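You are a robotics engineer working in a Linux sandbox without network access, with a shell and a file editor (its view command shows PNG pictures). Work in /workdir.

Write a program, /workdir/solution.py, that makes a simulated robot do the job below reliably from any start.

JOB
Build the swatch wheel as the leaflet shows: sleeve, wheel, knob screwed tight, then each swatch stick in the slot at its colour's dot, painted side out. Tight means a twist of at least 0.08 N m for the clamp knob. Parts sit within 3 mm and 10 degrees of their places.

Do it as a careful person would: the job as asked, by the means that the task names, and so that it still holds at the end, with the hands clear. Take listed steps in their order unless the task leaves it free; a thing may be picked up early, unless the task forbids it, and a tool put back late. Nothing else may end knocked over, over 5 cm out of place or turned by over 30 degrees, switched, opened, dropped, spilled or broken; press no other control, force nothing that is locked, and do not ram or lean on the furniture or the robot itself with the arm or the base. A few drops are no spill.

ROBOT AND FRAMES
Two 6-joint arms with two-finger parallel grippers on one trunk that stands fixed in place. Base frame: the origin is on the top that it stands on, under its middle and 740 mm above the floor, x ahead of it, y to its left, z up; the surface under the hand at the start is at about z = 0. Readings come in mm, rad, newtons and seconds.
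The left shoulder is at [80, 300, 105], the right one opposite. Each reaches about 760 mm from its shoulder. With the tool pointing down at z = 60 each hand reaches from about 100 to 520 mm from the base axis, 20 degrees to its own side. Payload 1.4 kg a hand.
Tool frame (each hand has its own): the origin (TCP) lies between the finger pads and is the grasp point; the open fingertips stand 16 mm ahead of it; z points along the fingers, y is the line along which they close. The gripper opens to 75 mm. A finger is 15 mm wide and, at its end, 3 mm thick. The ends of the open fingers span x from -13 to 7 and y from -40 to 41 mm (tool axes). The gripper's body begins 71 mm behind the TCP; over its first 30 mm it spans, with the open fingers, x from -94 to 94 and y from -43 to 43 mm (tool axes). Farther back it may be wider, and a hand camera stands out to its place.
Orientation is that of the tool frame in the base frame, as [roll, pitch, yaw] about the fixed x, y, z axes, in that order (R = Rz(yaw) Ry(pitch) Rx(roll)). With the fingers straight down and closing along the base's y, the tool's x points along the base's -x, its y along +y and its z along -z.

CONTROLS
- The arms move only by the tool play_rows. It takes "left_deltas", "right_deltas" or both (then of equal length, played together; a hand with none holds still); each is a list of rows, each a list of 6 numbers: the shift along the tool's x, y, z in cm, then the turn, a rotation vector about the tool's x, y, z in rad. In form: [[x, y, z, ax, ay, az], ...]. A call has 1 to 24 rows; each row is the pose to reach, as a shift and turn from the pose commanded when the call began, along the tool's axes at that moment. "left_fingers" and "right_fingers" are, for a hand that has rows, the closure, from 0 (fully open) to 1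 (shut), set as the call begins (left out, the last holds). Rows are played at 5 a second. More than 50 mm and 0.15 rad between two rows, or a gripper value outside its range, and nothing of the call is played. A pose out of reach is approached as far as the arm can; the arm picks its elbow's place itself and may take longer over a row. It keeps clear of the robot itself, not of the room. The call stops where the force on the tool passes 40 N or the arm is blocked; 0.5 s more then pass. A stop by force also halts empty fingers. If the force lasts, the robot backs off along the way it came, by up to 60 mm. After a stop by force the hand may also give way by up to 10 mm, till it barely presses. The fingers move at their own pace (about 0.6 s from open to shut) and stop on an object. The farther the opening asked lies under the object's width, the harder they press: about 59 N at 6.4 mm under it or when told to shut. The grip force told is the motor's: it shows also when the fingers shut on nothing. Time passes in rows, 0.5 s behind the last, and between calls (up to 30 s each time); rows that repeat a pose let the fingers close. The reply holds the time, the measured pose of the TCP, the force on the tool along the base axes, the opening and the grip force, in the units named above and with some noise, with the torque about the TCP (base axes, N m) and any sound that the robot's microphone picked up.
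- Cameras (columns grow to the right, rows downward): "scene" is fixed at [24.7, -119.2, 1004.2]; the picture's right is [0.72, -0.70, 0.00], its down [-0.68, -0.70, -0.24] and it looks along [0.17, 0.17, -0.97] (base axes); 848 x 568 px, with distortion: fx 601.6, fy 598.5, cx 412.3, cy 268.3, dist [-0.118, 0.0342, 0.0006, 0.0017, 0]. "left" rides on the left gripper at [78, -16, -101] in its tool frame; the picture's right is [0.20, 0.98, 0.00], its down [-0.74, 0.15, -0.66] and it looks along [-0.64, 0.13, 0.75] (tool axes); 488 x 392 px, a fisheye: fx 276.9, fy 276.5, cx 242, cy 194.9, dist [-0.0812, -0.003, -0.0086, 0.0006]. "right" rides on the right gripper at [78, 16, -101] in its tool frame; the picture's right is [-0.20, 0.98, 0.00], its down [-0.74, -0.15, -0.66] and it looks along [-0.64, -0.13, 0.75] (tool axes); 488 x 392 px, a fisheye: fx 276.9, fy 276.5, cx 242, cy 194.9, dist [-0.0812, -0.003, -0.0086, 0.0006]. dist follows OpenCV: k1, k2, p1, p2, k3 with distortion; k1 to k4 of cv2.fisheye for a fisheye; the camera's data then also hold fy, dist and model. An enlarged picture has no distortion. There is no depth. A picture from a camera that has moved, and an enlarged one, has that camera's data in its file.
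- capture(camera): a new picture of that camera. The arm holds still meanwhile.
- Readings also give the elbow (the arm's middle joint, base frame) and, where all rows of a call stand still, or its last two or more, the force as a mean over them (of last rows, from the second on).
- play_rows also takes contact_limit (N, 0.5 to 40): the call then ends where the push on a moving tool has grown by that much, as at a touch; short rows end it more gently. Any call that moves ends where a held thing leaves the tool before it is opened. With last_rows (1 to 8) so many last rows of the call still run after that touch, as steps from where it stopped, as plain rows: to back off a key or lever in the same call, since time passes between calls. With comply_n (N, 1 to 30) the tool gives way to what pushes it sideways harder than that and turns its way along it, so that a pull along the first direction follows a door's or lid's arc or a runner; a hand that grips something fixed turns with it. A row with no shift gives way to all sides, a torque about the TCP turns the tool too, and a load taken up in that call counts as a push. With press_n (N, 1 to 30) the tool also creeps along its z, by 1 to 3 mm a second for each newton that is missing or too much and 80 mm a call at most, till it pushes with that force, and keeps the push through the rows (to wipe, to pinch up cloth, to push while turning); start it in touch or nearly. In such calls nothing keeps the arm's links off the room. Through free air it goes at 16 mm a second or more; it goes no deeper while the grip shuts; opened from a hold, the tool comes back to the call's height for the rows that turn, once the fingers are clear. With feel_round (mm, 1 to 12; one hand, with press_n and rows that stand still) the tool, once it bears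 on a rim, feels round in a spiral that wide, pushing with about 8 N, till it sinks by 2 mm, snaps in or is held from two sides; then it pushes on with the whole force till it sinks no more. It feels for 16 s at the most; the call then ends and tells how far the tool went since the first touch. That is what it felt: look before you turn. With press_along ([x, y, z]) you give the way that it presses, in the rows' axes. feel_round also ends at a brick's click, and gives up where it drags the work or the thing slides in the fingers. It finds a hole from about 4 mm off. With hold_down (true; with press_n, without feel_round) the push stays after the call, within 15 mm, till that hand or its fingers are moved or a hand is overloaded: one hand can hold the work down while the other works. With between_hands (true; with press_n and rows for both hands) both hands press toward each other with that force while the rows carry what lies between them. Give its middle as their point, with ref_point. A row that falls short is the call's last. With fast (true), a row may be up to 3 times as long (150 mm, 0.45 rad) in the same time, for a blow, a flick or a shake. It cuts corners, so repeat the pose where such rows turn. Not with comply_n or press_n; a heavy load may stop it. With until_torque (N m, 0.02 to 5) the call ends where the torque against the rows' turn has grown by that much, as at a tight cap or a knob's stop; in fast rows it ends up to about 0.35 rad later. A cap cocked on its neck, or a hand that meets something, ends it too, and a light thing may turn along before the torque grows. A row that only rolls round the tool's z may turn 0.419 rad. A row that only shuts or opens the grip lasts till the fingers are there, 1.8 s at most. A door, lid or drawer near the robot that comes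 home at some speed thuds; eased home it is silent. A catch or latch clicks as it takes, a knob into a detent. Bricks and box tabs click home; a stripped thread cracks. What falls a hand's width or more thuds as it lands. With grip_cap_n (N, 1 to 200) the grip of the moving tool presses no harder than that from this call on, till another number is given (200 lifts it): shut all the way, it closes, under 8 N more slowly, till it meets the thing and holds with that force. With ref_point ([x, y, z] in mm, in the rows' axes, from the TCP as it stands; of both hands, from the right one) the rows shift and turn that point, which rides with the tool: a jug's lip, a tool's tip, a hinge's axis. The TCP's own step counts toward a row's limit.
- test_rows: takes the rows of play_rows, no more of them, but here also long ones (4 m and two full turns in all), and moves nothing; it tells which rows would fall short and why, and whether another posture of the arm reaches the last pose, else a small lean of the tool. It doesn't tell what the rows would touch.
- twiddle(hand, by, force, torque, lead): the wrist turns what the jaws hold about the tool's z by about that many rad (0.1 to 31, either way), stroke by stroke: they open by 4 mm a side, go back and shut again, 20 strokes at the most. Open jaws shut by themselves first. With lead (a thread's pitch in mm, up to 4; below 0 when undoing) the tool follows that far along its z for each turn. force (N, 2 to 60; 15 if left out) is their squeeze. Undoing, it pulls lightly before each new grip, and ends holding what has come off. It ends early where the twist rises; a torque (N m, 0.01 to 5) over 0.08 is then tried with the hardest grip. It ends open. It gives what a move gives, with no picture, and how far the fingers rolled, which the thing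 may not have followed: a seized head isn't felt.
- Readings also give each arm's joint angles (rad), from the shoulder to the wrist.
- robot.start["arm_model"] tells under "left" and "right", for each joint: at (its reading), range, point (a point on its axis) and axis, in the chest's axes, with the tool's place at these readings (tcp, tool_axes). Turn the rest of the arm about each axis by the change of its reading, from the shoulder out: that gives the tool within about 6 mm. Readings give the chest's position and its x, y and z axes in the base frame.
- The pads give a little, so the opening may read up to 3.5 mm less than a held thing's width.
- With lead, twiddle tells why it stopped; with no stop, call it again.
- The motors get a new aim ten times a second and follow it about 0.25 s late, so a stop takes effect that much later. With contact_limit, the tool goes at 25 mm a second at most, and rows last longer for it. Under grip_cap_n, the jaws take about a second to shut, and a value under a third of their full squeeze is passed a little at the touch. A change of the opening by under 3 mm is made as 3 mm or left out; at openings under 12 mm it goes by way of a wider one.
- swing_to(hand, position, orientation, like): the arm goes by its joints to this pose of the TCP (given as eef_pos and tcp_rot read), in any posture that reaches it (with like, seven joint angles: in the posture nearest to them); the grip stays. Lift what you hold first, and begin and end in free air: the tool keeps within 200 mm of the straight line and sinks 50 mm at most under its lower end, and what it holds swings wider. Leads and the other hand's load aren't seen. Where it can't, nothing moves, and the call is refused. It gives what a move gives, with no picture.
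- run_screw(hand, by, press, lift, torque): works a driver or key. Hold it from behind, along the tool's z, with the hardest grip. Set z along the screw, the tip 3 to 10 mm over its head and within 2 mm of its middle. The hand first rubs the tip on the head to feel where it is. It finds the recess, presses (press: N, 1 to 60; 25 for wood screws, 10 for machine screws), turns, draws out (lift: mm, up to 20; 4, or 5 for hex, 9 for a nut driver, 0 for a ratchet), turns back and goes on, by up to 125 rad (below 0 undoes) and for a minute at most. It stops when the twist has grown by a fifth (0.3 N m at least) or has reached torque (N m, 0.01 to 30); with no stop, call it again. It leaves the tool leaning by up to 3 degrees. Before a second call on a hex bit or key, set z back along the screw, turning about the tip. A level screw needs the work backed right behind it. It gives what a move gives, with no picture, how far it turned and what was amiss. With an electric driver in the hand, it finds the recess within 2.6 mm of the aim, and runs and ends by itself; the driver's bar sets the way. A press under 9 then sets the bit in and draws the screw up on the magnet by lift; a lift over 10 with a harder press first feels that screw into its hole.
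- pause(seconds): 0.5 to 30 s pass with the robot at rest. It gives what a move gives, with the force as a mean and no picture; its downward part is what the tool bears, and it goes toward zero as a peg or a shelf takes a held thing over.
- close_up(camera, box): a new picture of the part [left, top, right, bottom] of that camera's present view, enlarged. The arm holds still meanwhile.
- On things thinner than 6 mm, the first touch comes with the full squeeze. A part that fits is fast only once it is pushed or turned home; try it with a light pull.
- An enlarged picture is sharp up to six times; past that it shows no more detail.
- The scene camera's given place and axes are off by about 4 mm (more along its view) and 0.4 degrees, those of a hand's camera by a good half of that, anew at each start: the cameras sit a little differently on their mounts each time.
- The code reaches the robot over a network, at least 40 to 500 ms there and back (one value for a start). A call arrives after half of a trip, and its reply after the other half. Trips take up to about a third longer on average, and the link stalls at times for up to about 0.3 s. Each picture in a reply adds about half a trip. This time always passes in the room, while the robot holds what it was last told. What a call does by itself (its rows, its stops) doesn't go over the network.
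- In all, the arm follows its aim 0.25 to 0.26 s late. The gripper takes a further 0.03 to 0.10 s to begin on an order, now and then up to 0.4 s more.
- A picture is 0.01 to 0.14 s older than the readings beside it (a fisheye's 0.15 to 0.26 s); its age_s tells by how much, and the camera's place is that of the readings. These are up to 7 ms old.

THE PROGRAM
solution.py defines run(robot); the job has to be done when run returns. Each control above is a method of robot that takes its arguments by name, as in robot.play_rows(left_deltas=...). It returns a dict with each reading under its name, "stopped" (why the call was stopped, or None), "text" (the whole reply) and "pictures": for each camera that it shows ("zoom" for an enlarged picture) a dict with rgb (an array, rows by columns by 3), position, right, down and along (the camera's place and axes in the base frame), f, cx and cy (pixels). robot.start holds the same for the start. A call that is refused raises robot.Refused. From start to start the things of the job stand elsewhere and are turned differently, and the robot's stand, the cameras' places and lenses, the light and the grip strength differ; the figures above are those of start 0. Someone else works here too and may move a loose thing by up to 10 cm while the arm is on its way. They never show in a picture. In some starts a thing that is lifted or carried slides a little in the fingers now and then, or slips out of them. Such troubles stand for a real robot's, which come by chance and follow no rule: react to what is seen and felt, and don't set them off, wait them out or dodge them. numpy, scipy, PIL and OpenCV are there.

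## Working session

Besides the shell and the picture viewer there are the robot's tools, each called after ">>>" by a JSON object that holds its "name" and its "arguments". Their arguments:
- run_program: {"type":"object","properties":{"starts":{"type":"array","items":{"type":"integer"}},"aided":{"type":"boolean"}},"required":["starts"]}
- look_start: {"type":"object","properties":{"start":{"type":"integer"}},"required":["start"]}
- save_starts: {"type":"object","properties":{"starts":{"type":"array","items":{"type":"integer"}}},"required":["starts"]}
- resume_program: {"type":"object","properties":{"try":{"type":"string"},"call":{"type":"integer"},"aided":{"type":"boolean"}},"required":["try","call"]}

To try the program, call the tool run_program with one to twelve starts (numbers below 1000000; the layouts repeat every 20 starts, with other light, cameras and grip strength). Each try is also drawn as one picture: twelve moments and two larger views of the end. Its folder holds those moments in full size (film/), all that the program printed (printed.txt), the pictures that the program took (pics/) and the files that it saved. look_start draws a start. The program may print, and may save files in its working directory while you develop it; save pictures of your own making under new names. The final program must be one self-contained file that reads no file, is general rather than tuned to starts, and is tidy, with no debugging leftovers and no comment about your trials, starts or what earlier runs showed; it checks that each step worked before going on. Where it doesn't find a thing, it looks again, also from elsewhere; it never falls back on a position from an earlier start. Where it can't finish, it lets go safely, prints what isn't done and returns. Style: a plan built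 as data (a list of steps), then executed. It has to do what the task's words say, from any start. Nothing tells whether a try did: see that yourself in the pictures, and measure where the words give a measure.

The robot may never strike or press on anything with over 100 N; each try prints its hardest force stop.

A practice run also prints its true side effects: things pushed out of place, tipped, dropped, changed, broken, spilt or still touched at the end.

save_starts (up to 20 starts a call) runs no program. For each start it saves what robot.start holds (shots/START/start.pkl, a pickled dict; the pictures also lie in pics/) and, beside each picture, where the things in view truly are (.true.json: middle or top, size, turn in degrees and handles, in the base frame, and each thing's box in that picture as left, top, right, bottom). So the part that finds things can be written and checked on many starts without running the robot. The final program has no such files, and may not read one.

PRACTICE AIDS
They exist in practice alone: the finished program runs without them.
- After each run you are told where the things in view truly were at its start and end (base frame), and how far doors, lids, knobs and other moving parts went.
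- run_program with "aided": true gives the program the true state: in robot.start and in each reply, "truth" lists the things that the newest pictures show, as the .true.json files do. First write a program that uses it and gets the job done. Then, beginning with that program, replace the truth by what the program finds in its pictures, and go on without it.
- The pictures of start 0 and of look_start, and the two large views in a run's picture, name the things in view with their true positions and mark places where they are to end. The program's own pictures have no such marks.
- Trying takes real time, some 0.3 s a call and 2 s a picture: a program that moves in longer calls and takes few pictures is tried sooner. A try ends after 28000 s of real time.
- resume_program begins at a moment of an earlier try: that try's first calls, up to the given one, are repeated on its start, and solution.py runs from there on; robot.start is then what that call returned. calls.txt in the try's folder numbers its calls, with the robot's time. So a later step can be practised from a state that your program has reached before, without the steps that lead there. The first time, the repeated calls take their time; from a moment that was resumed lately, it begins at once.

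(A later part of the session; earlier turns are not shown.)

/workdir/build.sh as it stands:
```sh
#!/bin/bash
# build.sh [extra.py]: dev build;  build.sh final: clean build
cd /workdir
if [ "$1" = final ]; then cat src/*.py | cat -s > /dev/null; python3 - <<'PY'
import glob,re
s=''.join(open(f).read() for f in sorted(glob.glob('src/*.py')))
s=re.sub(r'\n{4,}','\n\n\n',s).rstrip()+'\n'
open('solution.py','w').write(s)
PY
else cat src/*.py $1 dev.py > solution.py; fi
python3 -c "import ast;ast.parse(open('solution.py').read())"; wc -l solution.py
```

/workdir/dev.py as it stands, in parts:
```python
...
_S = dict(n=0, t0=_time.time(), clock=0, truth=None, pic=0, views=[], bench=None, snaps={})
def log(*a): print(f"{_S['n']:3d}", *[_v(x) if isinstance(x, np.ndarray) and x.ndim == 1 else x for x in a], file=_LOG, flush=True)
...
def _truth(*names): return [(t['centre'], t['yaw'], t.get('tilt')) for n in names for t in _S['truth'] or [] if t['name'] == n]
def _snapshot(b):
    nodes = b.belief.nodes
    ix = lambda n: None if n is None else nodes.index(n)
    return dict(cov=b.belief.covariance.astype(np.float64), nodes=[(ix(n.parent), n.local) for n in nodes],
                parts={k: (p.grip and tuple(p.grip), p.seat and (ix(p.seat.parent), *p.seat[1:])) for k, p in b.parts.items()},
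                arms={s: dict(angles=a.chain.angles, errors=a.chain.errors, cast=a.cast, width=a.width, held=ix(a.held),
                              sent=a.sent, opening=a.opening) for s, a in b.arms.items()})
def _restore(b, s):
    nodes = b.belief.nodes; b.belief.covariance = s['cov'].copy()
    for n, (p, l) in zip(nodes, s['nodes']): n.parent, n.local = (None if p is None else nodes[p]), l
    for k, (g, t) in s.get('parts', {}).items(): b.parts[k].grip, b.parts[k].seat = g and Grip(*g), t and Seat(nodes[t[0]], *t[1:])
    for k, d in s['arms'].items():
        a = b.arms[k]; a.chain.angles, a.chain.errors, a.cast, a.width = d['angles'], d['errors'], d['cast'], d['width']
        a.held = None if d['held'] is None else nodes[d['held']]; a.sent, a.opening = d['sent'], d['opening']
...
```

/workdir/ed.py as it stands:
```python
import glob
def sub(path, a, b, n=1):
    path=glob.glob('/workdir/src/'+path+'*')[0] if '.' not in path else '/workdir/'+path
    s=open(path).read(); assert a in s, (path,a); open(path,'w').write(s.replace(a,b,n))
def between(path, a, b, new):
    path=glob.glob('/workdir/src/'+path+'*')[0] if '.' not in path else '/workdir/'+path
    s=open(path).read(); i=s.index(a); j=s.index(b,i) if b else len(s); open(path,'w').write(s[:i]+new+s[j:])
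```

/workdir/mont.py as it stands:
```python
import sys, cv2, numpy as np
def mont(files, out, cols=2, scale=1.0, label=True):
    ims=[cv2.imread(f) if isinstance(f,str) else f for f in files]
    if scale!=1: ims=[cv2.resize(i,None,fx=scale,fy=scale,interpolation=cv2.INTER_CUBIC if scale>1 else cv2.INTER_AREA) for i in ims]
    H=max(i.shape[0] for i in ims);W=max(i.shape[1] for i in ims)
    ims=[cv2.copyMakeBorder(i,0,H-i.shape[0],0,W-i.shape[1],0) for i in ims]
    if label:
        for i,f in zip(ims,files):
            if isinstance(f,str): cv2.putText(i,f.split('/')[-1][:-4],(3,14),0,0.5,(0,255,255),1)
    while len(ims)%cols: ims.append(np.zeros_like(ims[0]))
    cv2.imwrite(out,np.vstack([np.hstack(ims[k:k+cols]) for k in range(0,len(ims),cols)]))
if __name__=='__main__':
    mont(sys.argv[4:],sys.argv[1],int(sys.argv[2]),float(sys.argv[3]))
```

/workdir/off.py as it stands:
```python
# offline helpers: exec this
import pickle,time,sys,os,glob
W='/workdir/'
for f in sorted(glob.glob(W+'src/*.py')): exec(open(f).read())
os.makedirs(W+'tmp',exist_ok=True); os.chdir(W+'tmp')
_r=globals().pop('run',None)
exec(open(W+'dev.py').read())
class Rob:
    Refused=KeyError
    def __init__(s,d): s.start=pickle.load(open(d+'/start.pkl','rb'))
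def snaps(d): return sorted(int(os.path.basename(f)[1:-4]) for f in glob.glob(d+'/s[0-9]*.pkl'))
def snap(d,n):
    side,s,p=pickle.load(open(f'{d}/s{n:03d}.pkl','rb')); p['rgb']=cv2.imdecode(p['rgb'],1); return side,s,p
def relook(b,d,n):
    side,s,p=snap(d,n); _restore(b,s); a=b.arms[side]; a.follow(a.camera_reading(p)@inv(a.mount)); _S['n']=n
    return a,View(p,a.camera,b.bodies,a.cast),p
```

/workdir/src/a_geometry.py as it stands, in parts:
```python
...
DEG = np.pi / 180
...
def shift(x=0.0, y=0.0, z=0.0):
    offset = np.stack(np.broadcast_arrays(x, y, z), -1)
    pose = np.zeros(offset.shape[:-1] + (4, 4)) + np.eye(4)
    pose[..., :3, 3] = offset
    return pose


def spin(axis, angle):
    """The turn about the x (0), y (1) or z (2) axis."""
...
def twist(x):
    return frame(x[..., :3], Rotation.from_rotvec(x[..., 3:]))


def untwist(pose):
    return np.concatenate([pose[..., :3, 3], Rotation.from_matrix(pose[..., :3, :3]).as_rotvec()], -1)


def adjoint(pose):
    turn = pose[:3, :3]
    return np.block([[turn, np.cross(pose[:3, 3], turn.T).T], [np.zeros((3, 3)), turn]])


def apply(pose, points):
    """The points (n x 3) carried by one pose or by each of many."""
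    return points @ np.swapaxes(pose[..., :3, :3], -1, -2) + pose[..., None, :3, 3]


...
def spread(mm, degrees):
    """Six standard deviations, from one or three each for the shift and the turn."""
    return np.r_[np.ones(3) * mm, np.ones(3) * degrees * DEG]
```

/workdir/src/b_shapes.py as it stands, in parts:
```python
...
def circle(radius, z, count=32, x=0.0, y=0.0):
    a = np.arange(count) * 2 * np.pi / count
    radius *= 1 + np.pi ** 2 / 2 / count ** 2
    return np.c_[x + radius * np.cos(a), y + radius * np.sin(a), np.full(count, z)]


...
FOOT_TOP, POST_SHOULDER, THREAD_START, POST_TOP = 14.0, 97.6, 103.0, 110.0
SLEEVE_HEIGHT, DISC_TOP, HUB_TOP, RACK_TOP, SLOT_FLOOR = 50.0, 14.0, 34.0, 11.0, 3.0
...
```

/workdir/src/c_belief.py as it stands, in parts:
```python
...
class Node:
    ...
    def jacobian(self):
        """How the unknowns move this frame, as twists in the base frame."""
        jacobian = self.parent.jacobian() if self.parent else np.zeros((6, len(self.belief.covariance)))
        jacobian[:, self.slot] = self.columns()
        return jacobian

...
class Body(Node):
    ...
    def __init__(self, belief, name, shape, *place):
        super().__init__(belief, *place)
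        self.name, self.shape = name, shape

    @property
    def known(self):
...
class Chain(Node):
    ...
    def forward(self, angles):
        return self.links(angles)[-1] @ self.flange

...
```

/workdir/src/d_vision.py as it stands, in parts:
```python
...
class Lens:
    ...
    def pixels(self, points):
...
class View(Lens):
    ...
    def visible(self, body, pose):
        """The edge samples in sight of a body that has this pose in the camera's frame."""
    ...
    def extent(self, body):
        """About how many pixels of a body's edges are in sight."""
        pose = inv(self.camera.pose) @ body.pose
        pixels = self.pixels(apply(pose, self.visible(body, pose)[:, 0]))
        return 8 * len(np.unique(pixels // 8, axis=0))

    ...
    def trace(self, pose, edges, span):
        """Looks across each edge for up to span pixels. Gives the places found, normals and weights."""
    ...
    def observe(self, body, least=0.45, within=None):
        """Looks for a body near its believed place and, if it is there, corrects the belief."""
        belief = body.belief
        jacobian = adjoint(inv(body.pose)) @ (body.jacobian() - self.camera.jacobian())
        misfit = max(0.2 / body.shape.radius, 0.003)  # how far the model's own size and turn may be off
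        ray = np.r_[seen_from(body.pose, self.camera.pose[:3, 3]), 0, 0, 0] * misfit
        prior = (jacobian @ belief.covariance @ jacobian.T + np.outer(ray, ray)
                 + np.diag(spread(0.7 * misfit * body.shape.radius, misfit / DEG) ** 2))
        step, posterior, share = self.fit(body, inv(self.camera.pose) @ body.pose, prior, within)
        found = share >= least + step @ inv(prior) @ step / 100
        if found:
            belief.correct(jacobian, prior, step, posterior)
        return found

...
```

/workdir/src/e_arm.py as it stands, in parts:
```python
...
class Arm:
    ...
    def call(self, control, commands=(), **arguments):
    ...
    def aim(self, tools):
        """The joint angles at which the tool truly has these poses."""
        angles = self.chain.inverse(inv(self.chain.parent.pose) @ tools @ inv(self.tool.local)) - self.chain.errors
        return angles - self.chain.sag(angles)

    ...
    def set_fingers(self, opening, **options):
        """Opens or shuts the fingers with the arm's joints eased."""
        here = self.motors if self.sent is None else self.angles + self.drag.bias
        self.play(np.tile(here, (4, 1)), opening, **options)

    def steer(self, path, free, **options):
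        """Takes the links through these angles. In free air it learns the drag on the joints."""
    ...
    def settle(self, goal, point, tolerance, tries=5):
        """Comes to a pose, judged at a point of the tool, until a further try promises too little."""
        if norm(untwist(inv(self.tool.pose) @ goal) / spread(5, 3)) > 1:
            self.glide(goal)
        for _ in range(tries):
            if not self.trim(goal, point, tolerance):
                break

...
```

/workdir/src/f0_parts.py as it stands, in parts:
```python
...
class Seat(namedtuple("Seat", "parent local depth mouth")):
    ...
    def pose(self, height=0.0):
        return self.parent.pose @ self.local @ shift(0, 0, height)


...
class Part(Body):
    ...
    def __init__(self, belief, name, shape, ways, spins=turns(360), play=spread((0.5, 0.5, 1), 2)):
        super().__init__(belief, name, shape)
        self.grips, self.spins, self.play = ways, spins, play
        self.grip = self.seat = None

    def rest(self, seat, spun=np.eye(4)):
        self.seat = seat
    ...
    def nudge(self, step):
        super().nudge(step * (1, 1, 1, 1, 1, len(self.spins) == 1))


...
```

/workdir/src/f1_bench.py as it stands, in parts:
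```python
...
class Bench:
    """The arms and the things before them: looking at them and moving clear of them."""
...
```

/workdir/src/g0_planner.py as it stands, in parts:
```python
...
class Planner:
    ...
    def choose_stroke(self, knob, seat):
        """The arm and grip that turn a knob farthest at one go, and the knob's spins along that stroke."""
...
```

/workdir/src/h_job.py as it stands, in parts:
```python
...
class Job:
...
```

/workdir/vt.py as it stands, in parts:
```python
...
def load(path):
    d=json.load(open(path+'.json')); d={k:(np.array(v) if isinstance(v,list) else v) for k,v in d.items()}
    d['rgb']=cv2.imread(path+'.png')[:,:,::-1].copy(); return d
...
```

```bash
cd /workdir && python3 mont.py tmp/a.png 3 0.55 runs/015_start7/v012.jpg runs/015_start7/v020.jpg runs/015_start7/v031.jpg runs/015_start7/v038.jpg runs/015_start0/v024.jpg runs/015_start9/v073.jpg; grep -B6 "SETBACK" runs/015_start0/log.txt | cut -c1-150;  grep -B6 -A12 "SETBACK" runs/015_start9/log.txt | cut -c1-150
```

```text
 22 PLAN grip sleeve right open 50 q [25.0 4.0 109.0 47.0 -28.0 -41.0] tilt 35 0.1s
 23 r play_ 13 [335.6 -107.0 80.6 179.5 34.2 -105.5] w 49.9 F [3.1 2.0 1.0] 
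 24 r PIC [117, 0, 338, 220]
 24    ok foot n103 s0.89 x2 [-0.5 -0.9 -0.7 -0.3 -0.2 -0.1]
 24    ok wheel n198 s0.87 x2 [0.3 -0.1 0.9 -0.1 -0.2 -0.0]
 24    FAIL sleeve n56 s0.45 x1 [-0.1 1.9 0.0 -0.0 0.1 -7.7]
 24 SETBACK the sleeve is not where it was
 71       search knob 15260 score 0.14 [312.0 -218.0 8.0 0.0 0.0 0.0] 0.2s
 71    ok knob n15 s1.00 x0 [3.4 -7.3 0.1 -0.1 0.1 8.8]
 71 PLAN grip knob right open 56 q [17.0 -9.0 122.0 42.0 2.0 5.0] tilt 24 0.0s
 72 r play_ 7 [312.3 -222.0 64.1 179.4 24.0 -165.4] w 55.7 F [2.1 0.7 0.7] 
 73 r PIC [114, 0, 338, 224]
 73    FAIL knob n42 s0.38 x1 [1.2 -0.1 0.3 0.1 -0.2 27.4]
 73 SETBACK the knob is not where it was
 74 l swing 0 [266.9 355.9 234.8 179.9 24.6 -165.2] w 59.9 F [-0.3 -0.8 -1.8] 
 75 r play_ 6 [312.2 -224.6 105.6 179.2 24.6 -165.3] w 55.7 F [-0.2 0.8 -1.4] 
 76 r swing 0 [312.0 -224.7 105.4 179.2 24.5 -165.3] w 55.7 F [0.0 0.4 0.4] 
 77 r play_ 4 [280.5 -225.7 148.4 179.1 10.2 -180.0] w 74.8 F [-1.5 -1.1 -2.2] 
 78 r PIC 
 78    ok rack n55 s0.94 x2 [1.0 0.2 0.6 -0.0 -0.1 0.2]
 78    ok wheel n63 s0.93 x2 [0.5 -1.0 0.0 0.1 -0.1 -0.1]
 78    ok foot n18 s1.00 x2 [-0.2 -0.3 -0.3 0.0 0.0 0.0]
 78    ok finger n53 s1.00 x0 [0.1 -0.2 -0.0 0.0 -0.0 0.0]
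 78    ok finger n53 s1.00 x1 [0.0 0.2 -0.1 -0.0 0.0 0.0]
 78       search knob 15256 score 0.52 [315.0 -227.0 8.0 0.0 0.0 0.0] 0.2s
 78    ok knob n42 s1.00 x0 [0.7 0.9 0.1 0.1 -0.1 11.3]
```

View /workdir/tmp/a.png

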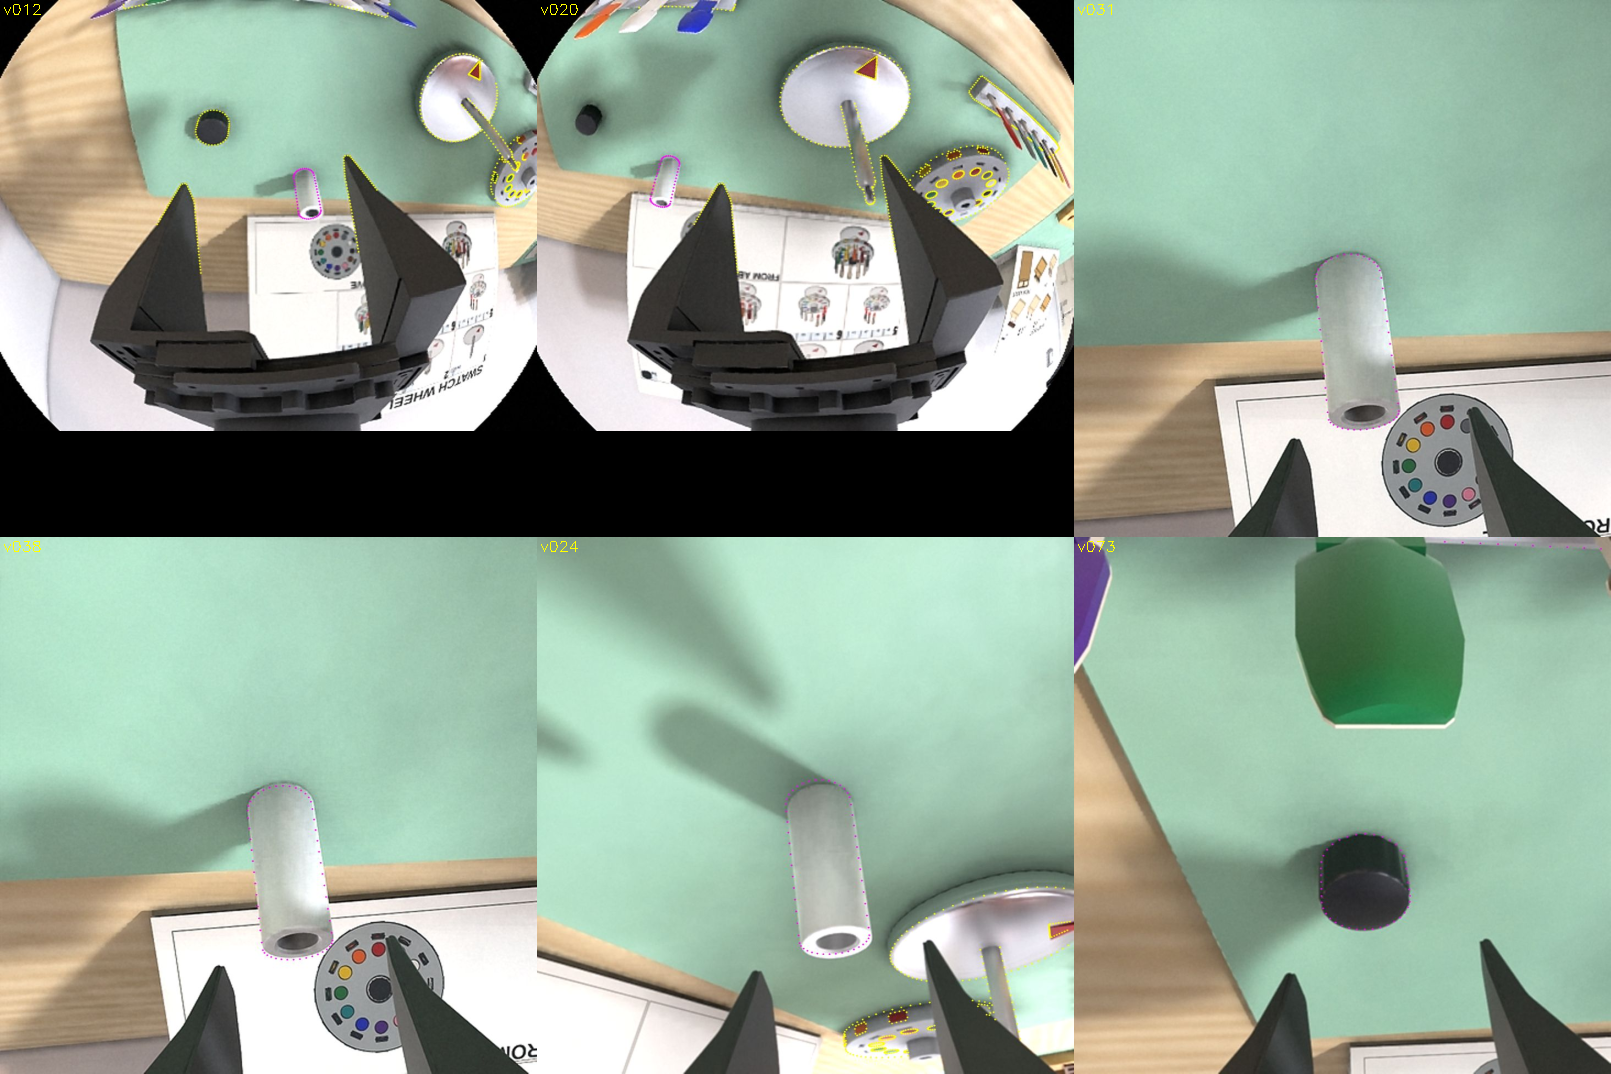

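```bash
cd /workdir && cat > tmp/q6.py <<'E'
exec(open('/workdir/off.py').read())
ims=[]
for d,n,name in [('015_start7',31,'sleeve'),('015_start7',38,'sleeve'),('015_start0',24,'sleeve'),('015_start9',73,'knob')]:
    d=W+'runs/'+d; b=Bench(Rob(d)); a,v,p=relook(b,d,n); body=b.parts[name]
    for l in (b.wheel,b.foot,*b.racks):
        if v.extent(l)>60: v.observe(l,.55)
    ok=v.observe(body); guess,prior,step,post,share=v.last
    T=guess@twist(step); E=v.visible(body,T); f,nm,w=v.trace(T,E,5); px=v.pixels(apply(T,E[:,0])); m=((px-f)*nm).sum(1)
    print(n,ok,round(share,2),'px/mm',round(v.focal[0]/norm(T[:3,3]),2),'size',v.size,'sd',np.sqrt(np.diag(prior))/spread(1,1),'w',np.percentile(w,[10,30,50]),'miss',np.percentile(m,[0,10,30,50,70,90,100]))
    lo=(px.min(0)-12).astype(int); hi=(px.max(0)+12).astype(int); k=600/(hi-lo).max()
    im=cv2.resize(p['rgb'][lo[1]:hi[1],lo[0]:hi[0],::-1].copy(),None,fx=k,fy=k,interpolation=cv2.INTER_CUBIC)
    for u,g,ww in zip(px,f,w):
        cv2.circle(im,tuple((((u-lo)+.5)*k).astype(int)),2,(255,0,255),-1); cv2.circle(im,tuple((((g-lo)+.5)*k).astype(int)),2,(0,int(255*ww),0),-1)
    c=np.zeros((620,420,3),np.uint8); im=im[:620,:420]; c[:im.shape[0],:im.shape[1]]=im; ims.append(c)
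cv2.imwrite('a.png',np.hstack(ims))
E
python3 tmp/q6.py
```

```text
31 False 0.39 px/mm 2.46 size [488 488] sd [ 2.64  2.41  1.3   0.5   0.51 18.87] w [1. 1. 1.] miss [-4.41 -1.55 -0.84 -0.21 -0.02  0.59  0.95]
38 False 0.34 px/mm 2.43 size [488 488] sd [ 2.52  2.27  1.25  0.5   0.51 17.79] w [1. 1. 1.] miss [-2.93 -2.2  -1.69 -0.51  0.24  1.59  1.9 ]
24 False 0.22 px/mm 2.43 size [488 488] sd [ 2.22  2.32  0.99  0.48  0.49 17.01] w [0.23 1.   1.  ] miss [-4.69 -2.73 -2.36  0.13  1.91  3.59  5.21]
73 False 0.38 px/mm 2.52 size [488 488] sd [ 2.76  2.45  1.62  0.78  0.78 35.92] w [1. 1. 1.] miss [-4.36 -2.08 -0.94 -0.34 -0.05  0.58  1.99]
```

View /workdir/tmp/a.png

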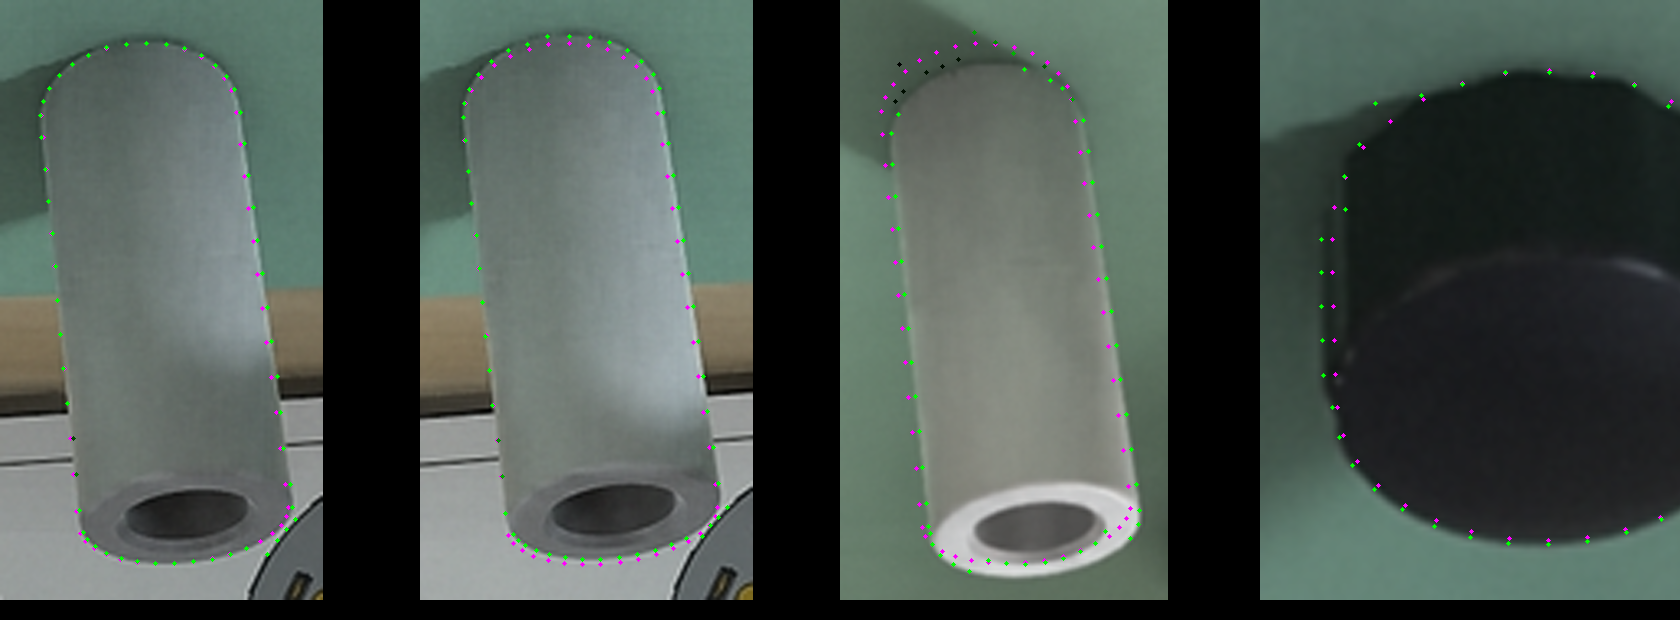

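```bash
cd /workdir && python3 - <<'E'
from ed import *
sub('c_','''        self.name, self.shape = name, shape
''','''        self.name, self.shape = name, shape
        self.freedom = np.ones(6)  # which parts of a twist change its look
''')
sub('f0','''        self.grip = self.seat = None
''','''        self.grip = self.seat = None
        self.freedom[5] = len(spins) == 1
''')
sub('f0','super().nudge(step * (1, 1, 1, 1, 1, len(self.spins) == 1))','super().nudge(step * self.freedom)')
sub('d_','jacobian = adjoint(inv(body.pose)) @ (body.jacobian() - self.camera.jacobian())','jacobian = body.freedom[:, None] * adjoint(inv(body.pose)) @ (body.jacobian() - self.camera.jacobian())')
E
python3 tmp/q6.py; sed -n 205,216p runs/015_start0/calls.txt | cut -c1-150
cat > mkres.py <<'E'
# mkres.py TRY CALL body.py -> res.py : embeds the belief at that picture call
import sys,pickle,zlib,base64,numpy as np
d='/workdir/runs/'+sys.argv[1]; n=int(sys.argv[2])
st=pickle.load(open(d+'/start.pkl','rb')); st.pop('truth',None)
for p in st['pictures'].values(): p['rgb']=np.zeros_like(p['rgb'])
side,s,_=pickle.load(open(f'{d}/s{n:03d}.pkl','rb'))
blob=base64.b85encode(zlib.compress(pickle.dumps((st,s,n)))).decode()
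open('/workdir/res.py','w').write(f'''
def _resume(robot):
    import pickle,zlib,base64,types
    st,s,n=pickle.loads(zlib.decompress(base64.b85decode({blob!r})))
    job=Job(types.SimpleNamespace(start=st)); b=job.bench; _restore(b,s); _S['n']=n
    for a in b.arms.values():
        a.robot=robot; a.call('pause',seconds=0.5)
    for name,part in b.parts.items():
        g=job.goals[name]
        if part.seat and part.seat.parent is g.parent and np.allclose(part.seat.local,g.local): part.seat=g
    return job
'''+open(sys.argv[3]).read())
E
cat > ex5.py <<'E'

def run(robot):
    job=_resume(robot); bench=job.bench; knob=bench.parts['knob']
    home = knob.seat._replace(local=shift(0, 0, FOOT_TOP + SLEEVE_HEIGHT + HUB_TOP))
    arm, grip, stroke = job.planner.choose_stroke(knob, home)
    tool=lambda a: home.pose() @ stroke[0] @ spin(2,-a*DEG) @ grip.pose
    arm.settle(tool(0), np.zeros(3), 0.7, 3)
    arm.set_fingers(0, grip_cap_n=20); arm.set_fingers(0)
    arm.steer(arm.aim(np.array([tool(a) for a in np.linspace(0,54,9)[1:]])),False)
    def step(a,**k):
        q=arm.aim(tool(a))+arm.drag.bias
        rows=(untwist(inv(arm.chain.forward(arm.sent))@arm.chain.forward(np.tile(q,(5,1))))/(10,10,10,1,1,1)).tolist()
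        r=arm.call('play_rows',[q],left_deltas=rows,left_fingers=1,**k); arm.sent=q
        arm.call('capture',camera='left')
        log('EX',a,'gap6',round(np.degrees(q-arm.motors)[5],2),'yaw',round(np.degrees(r['left_tcp_rot'][2]),1),'T',r['left_torque'],'G',r['left_grasp_force'],'w',r['left_width'],_truth('clamp knob')[:1],[t[1] for t in _truth('slotted wheel','swatch wheel foot')],r['stopped'],'crack' in r['text'])
        return r['left_torque'][2]
    a=54
    while a<110:
        a+=2
        if step(a)>0.3: break
    for _ in range(10):
        a-=2; step(a)
    for _ in range(18):
        a+=2; step(a)
    step(a,grip_cap_n=200)
    for _ in range(14):
        a+=3; step(a)
E
python3 mkres.py 015_start0 208 ex5.py && ./build.sh res.py
```

```text
31 True 0.94 px/mm 2.44 size [488 488] sd [2.64 2.41 1.3  0.5  0.51 0.42] w [1. 1. 1.] miss [-5.23 -1.16 -0.97 -0.86 -0.66 -0.46  1.58]
38 True 0.96 px/mm 2.41 size [488 488] sd [2.52 2.27 1.25 0.5  0.51 0.42] w [1. 1. 1.] miss [-2.67 -1.16 -1.   -0.89 -0.72 -0.53 -0.12]
24 True 0.98 px/mm 2.38 size [488 488] sd [2.22 2.32 0.99 0.48 0.49 0.42] w [1. 1. 1.] miss [-1.37 -1.31 -1.17 -1.02 -0.93 -0.68  2.75]
73 True 0.98 px/mm 2.52 size [488 488] sd [2.76 2.45 1.62 0.78 0.78 0.67] w [1. 1. 1.] miss [-2.98 -1.09 -0.57 -0.39 -0.2   0.15  2.44]
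205 413.9 s play_rows
206 417.8 s play_rows
207 421.8 s play_rows
208 422.1 s close_up
209 423.9 s play_rows
210 425.0 s play_rows
211 426.2 s play_rows
212 427.8 s play_rows
213 429.4 s play_rows
214 433.5 s play_rows
215 435.2 s play_rows
216 436.2 s swing_to
1618 solution.py
```

>>> {"name": "resume_program", "arguments": {"try": "015_start0", "call": 208, "aided": true}}

```text
start 0: the program ran to its end; ended at 551 s after 114 calls; force stops 0; side effects: wheel knob is still touched; picture: runs/016_start0/film.png
truly, at the start (base frame, mm): spacer sleeve middle [328.0, -103.0, 33.0], turned 95.0 degrees; slotted wheel middle [390.0, 219.0, 25.0], turned -2.0 degrees; red swatch stick middle [227.0, 152.0, 45.0], turned -90.0 degrees; orange swatch stick middle [227.0, -160.0, 45.0], turned -90.0 degrees; yellow swatch stick middle [227.0, 288.0, 45.0], turned -90.0 degrees; green swatch stick middle [227.0, -228.0, 45.0], turned -90.0 degrees; teal swatch stick middle [227.0, 220.0, 45.0], turned -90.0 degrees; blue swatch stick middle [227.0, -92.0, 45.0], turned -90.0 degrees; purple swatch stick middle [227.0, -262.0, 45.0], turned -90.0 degrees; pink swatch stick middle [227.0, 322.0, 45.0], turned -90.0 degrees; brown swatch stick middle [227.0, -194.0, 45.0], turned -90.0 degrees; black swatch stick middle [227.0, 254.0, 45.0], turned -90.0 degrees; white swatch stick middle [227.0, -126.0, 45.0], turned -90.0 degrees; grey swatch stick middle [227.0, 186.0, 45.0], turned -90.0 degrees; clamp knob middle [327.0, -239.0, 17.0], turned 43.0 degrees; green parts board middle [330.0, 30.0, 10.0], turned -90.0 degrees
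truly, at the end (base frame, mm): slotted wheel middle [296.0, 37.0, 89.0], turned -123.0 degrees; red swatch stick middle [229.0, 152.0, 45.0], turned -90.0 degrees; orange swatch stick middle [228.0, -160.0, 45.0], turned -90.0 degrees; yellow swatch stick middle [229.0, 288.0, 45.0], turned -90.0 degrees; green swatch stick middle [228.0, -228.0, 45.0], turned -90.0 degrees; teal swatch stick middle [229.0, 220.0, 45.0], turned -90.0 degrees; blue swatch stick middle [228.0, -92.0, 45.0], turned -90.0 degrees; purple swatch stick middle [228.0, -262.0, 45.0], turned -90.0 degrees; brown swatch stick middle [228.0, -194.0, 45.0], turned -90.0 degrees; black swatch stick middle [229.0, 254.0, 45.0], turned -90.0 degrees; white swatch stick middle [228.0, -126.0, 45.0], turned -90.0 degrees; grey swatch stick middle [229.0, 186.0, 45.0], turned -90.0 degrees; clamp knob middle [296.0, 37.0, 114.0], turned 48.0 degrees; swatch wheel foot middle [296.0, 37.0, 63.0], turned -131.0 degrees; green parts board middle [330.0, 30.0, 10.0], turned -90.0 degrees; swatch wheel leaflet middle [595.0, -12.0, 133.0], turned -87.0 degrees
```

```bash
cd /workdir && grep -E " EX |Trace|Error" runs/016_start0/log.txt | sed -E 's/np.float64//g' | cut -c1-170
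```

```text
216 EX 56 gap6 1.13 yaw -167.5 T [0.1, -0.02, 0.11] G 17.0 w 27.6 [([295.0, 30.0, 114.0], 104.0, 0)] [-90.0, -90.0] None False
218 EX 58 gap6 1.23 yaw -169.4 T [0.07, -0.03, 0.12] G 16.7 w 27.6 [([295.0, 30.0, 114.0], 102.0, 0)] [-91.0, -90.0] None False
220 EX 60 gap6 1.34 yaw -171.2 T [0.13, -0.03, 0.17] G 16.4 w 27.6 [([295.0, 30.0, 114.0], 100.0, 0)] [-91.0, -90.0] None False
222 EX 62 gap6 1.26 yaw -173.3 T [0.02, -0.02, 0.18] G 16.0 w 27.6 [([295.0, 30.0, 114.0], 97.0, 0)] [-91.0, -90.0] None False
224 EX 64 gap6 1.46 yaw -175.2 T [0.05, 0.04, 0.17] G 16.0 w 27.6 [([295.0, 30.0, 114.0], 95.0, 0)] [-91.0, -90.0] None False
226 EX 66 gap6 1.58 yaw -177.0 T [0.06, 0.03, 0.17] G 16.4 w 27.6 [([295.0, 30.0, 114.0], 94.0, 0)] [-91.0, -90.0] None False
228 EX 68 gap6 1.71 yaw -178.9 T [-0.04, 0.09, 0.17] G 15.3 w 27.6 [([295.0, 30.0, 114.0], 92.0, 0)] [-91.0, -90.0] None False
230 EX 70 gap6 1.82 yaw 179.2 T [-0.08, 0.05, 0.21] G 16.2 w 27.6 [([295.0, 30.0, 114.0], 90.0, 0)] [-91.0, -90.0] None False
232 EX 72 gap6 2.12 yaw 177.6 T [0.02, -0.01, 0.26] G 15.7 w 27.6 [([295.0, 30.0, 114.0], 88.0, 0)] [-91.0, -90.0] None False
234 EX 74 gap6 2.41 yaw 176.0 T [-0.11, 0.1, 0.26] G 17.1 w 27.6 [([295.0, 30.0, 114.0], 88.0, 0)] [-91.0, -91.0] None False
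236 EX 76 gap6 2.69 yaw 174.3 T [0.23, -0.06, 0.31] G 18.6 w 27.9 [([295.0, 30.0, 114.0], 88.0, 0)] [-91.0, -91.0] None False
238 EX 74 gap6 0.7 yaw 174.2 T [-0.04, 0.05, 0.14] G 18.9 w 27.9 [([295.0, 30.0, 114.0], 88.0, 0)] [-91.0, -91.0] None False
240 EX 72 gap6 -0.59 yaw 174.8 T [-0.22, 0.06, 0.07] G 18.8 w 27.9 [([295.0, 30.0, 114.0], 88.0, 0)] [-91.0, -91.0] None False
242 EX 70 gap6 -0.67 yaw 176.7 T [-0.07, 0.0, -0.02] G 16.8 w 27.6 [([295.0, 30.0, 114.0], 88.0, 0)] [-91.0, -91.0] None False
244 EX 68 gap6 -1.12 yaw 178.4 T [0.05, -0.03, -0.11] G 15.8 w 27.6 [([295.0, 30.0, 114.0], 88.0, 0)] [-91.0, -91.0] None False
246 EX 66 gap6 -1.3 yaw -179.9 T [-0.24, 0.06, -0.14] G 15.8 w 27.6 [([295.0, 30.0, 114.0], 89.0, 0)] [-91.0, -91.0] None False
248 EX 64 gap6 -1.74 yaw -178.3 T [-0.08, 0.06, -0.15] G 15.5 w 27.6 [([295.0, 30.0, 114.0], 91.0, 0)] [-91.0, -91.0] None False
250 EX 62 gap6 -1.51 yaw -176.1 T [-0.12, 0.05, -0.13] G 15.8 w 27.6 [([295.0, 30.0, 114.0], 93.0, 0)] [-91.0, -91.0] None False
252 EX 60 gap6 -1.75 yaw -174.4 T [-0.13, 0.01, -0.2] G 15.9 w 27.6 [([295.0, 30.0, 114.0], 95.0, 0)] [-91.0, -91.0] None False
254 EX 58 gap6 -1.72 yaw -172.4 T [-0.09, 0.06, -0.15] G 16.3 w 27.6 [([295.0, 30.0, 114.0], 97.0, 0)] [-91.0, -91.0] None False
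256 EX 56 gap6 -1.7 yaw -170.4 T [-0.06, 0.01, -0.15] G 15.6 w 27.6 [([295.0, 30.0, 114.0], 99.0, 0)] [-91.0, -91.0] None False
258 EX 58 gap6 0.2 yaw -170.5 T [-0.03, 0.05, -0.03] G 15.7 w 27.6 [([295.0, 30.0, 114.0], 99.0, 0)] [-91.0, -91.0] None False
260 EX 60 gap6 0.98 yaw -171.6 T [0.09, -0.01, 0.11] G 15.9 w 27.6 [([295.0, 30.0, 114.0], 98.0, 0)] [-91.0, -91.0] None False
262 EX 62 gap6 1.36 yaw -173.3 T [0.09, 0.01, 0.14] G 15.7 w 27.6 [([295.0, 30.0, 114.0], 96.0, 0)] [-91.0, -91.0] None False
264 EX 64 gap6 1.55 yaw -175.1 T [0.05, -0.02, 0.16] G 15.7 w 27.6 [([295.0, 30.0, 114.0], 94.0, 0)] [-91.0, -91.0] None False
266 EX 66 gap6 1.52 yaw -177.1 T [0.12, -0.01, 0.13] G 15.8 w 27.6 [([295.0, 30.0, 114.0], 92.0, 0)] [-91.0, -91.0] None False
268 EX 68 gap6 1.28 yaw -179.2 T [0.17, 0.0, 0.21] G 16.1 w 27.6 [([295.0, 30.0, 114.0], 90.0, 0)] [-91.0, -91.0] None False
270 EX 70 gap6 1.33 yaw 178.8 T [0.1, 0.01, 0.2] G 15.7 w 27.6 [([295.0, 30.0, 114.0], 88.0, 0)] [-91.0, -91.0] None False
272 EX 72 gap6 2.02 yaw 177.6 T [0.18, -0.12, 0.28] G 15.8 w 27.6 [([295.0, 30.0, 114.0], 88.0, 0)] [-91.0, -91.0] None False
274 EX 74 gap6 2.48 yaw 176.1 T [0.05, 0.07, 0.3] G 16.7 w 27.6 [([295.0, 30.0, 114.0], 88.0, 0)] [-91.0, -91.0] None False
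276 EX 76 gap6 2.66 yaw 174.2 T [0.14, -0.02, 0.31] G 18.4 w 27.9 [([295.0, 30.0, 114.0], 88.0, 0)] [-91.0, -91.0] None False
278 EX 78 gap6 3.0 yaw 172.6 T [0.13, -0.06, 0.4] G 19.3 w 27.9 [([295.0, 30.0, 114.0], 88.0, 0)] [-92.0, -91.0] None False
280 EX 80 gap6 2.42 yaw 170.2 T [0.12, -0.07, 0.37] G 20.6 w 28.2 [([295.0, 30.0, 114.0], 87.0, 0)] [-92.0, -92.0] None False
282 EX 82 gap6 2.53 yaw 168.3 T [0.11, -0.07, 0.38] G 21.8 w 28.5 [([295.0, 30.0, 114.0], 87.0, 0)] [-92.0, -92.0] None False
284 EX 84 gap6 3.12 yaw 166.9 T [0.16, -0.08, 0.43] G 22.2 w 28.5 [([294.0, 31.0, 114.0], 87.0, 0)] [-92.0, -92.0] None False
286 EX 86 gap6 2.72 yaw 164.5 T [0.02, -0.04, 0.35] G 22.9 w 28.5 [([294.0, 31.0, 114.0], 86.0, 0)] [-93.0, -92.0] None False
288 EX 88 gap6 2.52 yaw 162.3 T [0.19, -0.08, 0.36] G 23.5 w 28.8 [([294.0, 31.0, 114.0], 86.0, 0)] [-93.0, -93.0] None False
290 EX 90 gap6 2.68 yaw 160.5 T [0.07, 0.02, 0.36] G 24.1 w 28.8 [([294.0, 31.0, 114.0], 86.0, 0)] [-93.0, -93.0] None False
292 EX 92 gap6 2.45 yaw 158.2 T [-0.04, 0.06, 0.29] G 18.3 w 29.1 [([294.0, 31.0, 114.0], 86.0, 0)] [-93.0, -93.0] None False
294 EX 92 gap6 2.29 yaw 158.1 T [-0.05, -0.01, 0.33] G 56.7 w 28.8 [([294.0, 31.0, 114.0], 86.0, 0)] [-93.0, -93.0] None False
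296 EX 95 gap6 2.72 yaw 155.6 T [0.12, -0.16, 0.45] G 57.0 w 28.8 [([294.0, 32.0, 114.0], 84.0, 0)] [-95.0, -95.0] None False
298 EX 98 gap6 2.84 yaw 152.8 T [-0.08, -0.05, 0.43] G 57.0 w 28.8 [([294.0, 33.0, 114.0], 81.0, 0)] [-96.0, -98.0] None False
300 EX 101 gap6 3.47 yaw 150.5 T [-0.05, 0.03, 0.52] G 56.5 w 28.8 [([294.0, 33.0, 114.0], 79.0, 0)] [-98.0, -100.0] None False
302 EX 104 gap6 4.11 yaw 148.2 T [-0.01, 0.06, 0.6] G 56.5 w 28.8 [([294.0, 33.0, 114.0], 77.0, 0)] [-99.0, -102.0] None False
304 EX 107 gap6 3.8 yaw 144.9 T [0.02, -0.05, 0.56] G 56.8 w 28.8 [([294.0, 34.0, 114.0], 74.0, 0)] [-101.0, -105.0] None False
306 EX 110 gap6 4.24 yaw 142.4 T [-0.02, 0.05, 0.64] G 57.3 w 28.8 [([294.0, 34.0, 114.0], 72.0, 0)] [-103.0, -107.0] None False
308 EX 113 gap6 4.02 yaw 139.1 T [-0.13, 0.19, 0.58] G 57.1 w 28.8 [([294.0, 34.0, 114.0], 69.0, 0)] [-105.0, -110.0] None False
310 EX 116 gap6 2.88 yaw 134.9 T [0.06, -0.21, 0.4] G 57.2 w 28.8 [([294.0, 34.0, 114.0], 65.0, 0)] [-108.0, -114.0] None False
312 EX 119 gap6 2.8 yaw 131.9 T [-0.03, -0.18, 0.37] G 57.1 w 28.8 [([294.0, 36.0, 114.0], 62.0, 0)] [-110.0, -117.0] None False
314 EX 122 gap6 3.07 yaw 129.2 T [-0.05, -0.05, 0.46] G 57.9 w 28.8 [([295.0, 36.0, 114.0], 60.0, 0)] [-112.0, -119.0] None False
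316 EX 125 gap6 3.2 yaw 126.3 T [-0.04, 0.01, 0.47] G 57.5 w 28.8 [([295.0, 36.0, 114.0], 57.0, 0)] [-115.0, -122.0] None False
318 EX 128 gap6 3.4 yaw 123.5 T [-0.06, 0.06, 0.49] G 56.9 w 28.8 [([295.0, 36.0, 114.0], 54.0, 0)] [-117.0, -125.0] None False
320 EX 131 gap6 2.75 yaw 119.9 T [-0.03, -0.26, 0.46] G 57.1 w 28.8 [([296.0, 36.0, 114.0], 51.0, 0)] [-120.0, -128.0] None False
322 EX 134 gap6 2.42 yaw 116.7 T [-0.01, -0.31, 0.38] G 57.3 w 28.8 [([296.0, 37.0, 114.0], 48.0, 0)] [-123.0, -131.0] None False
```

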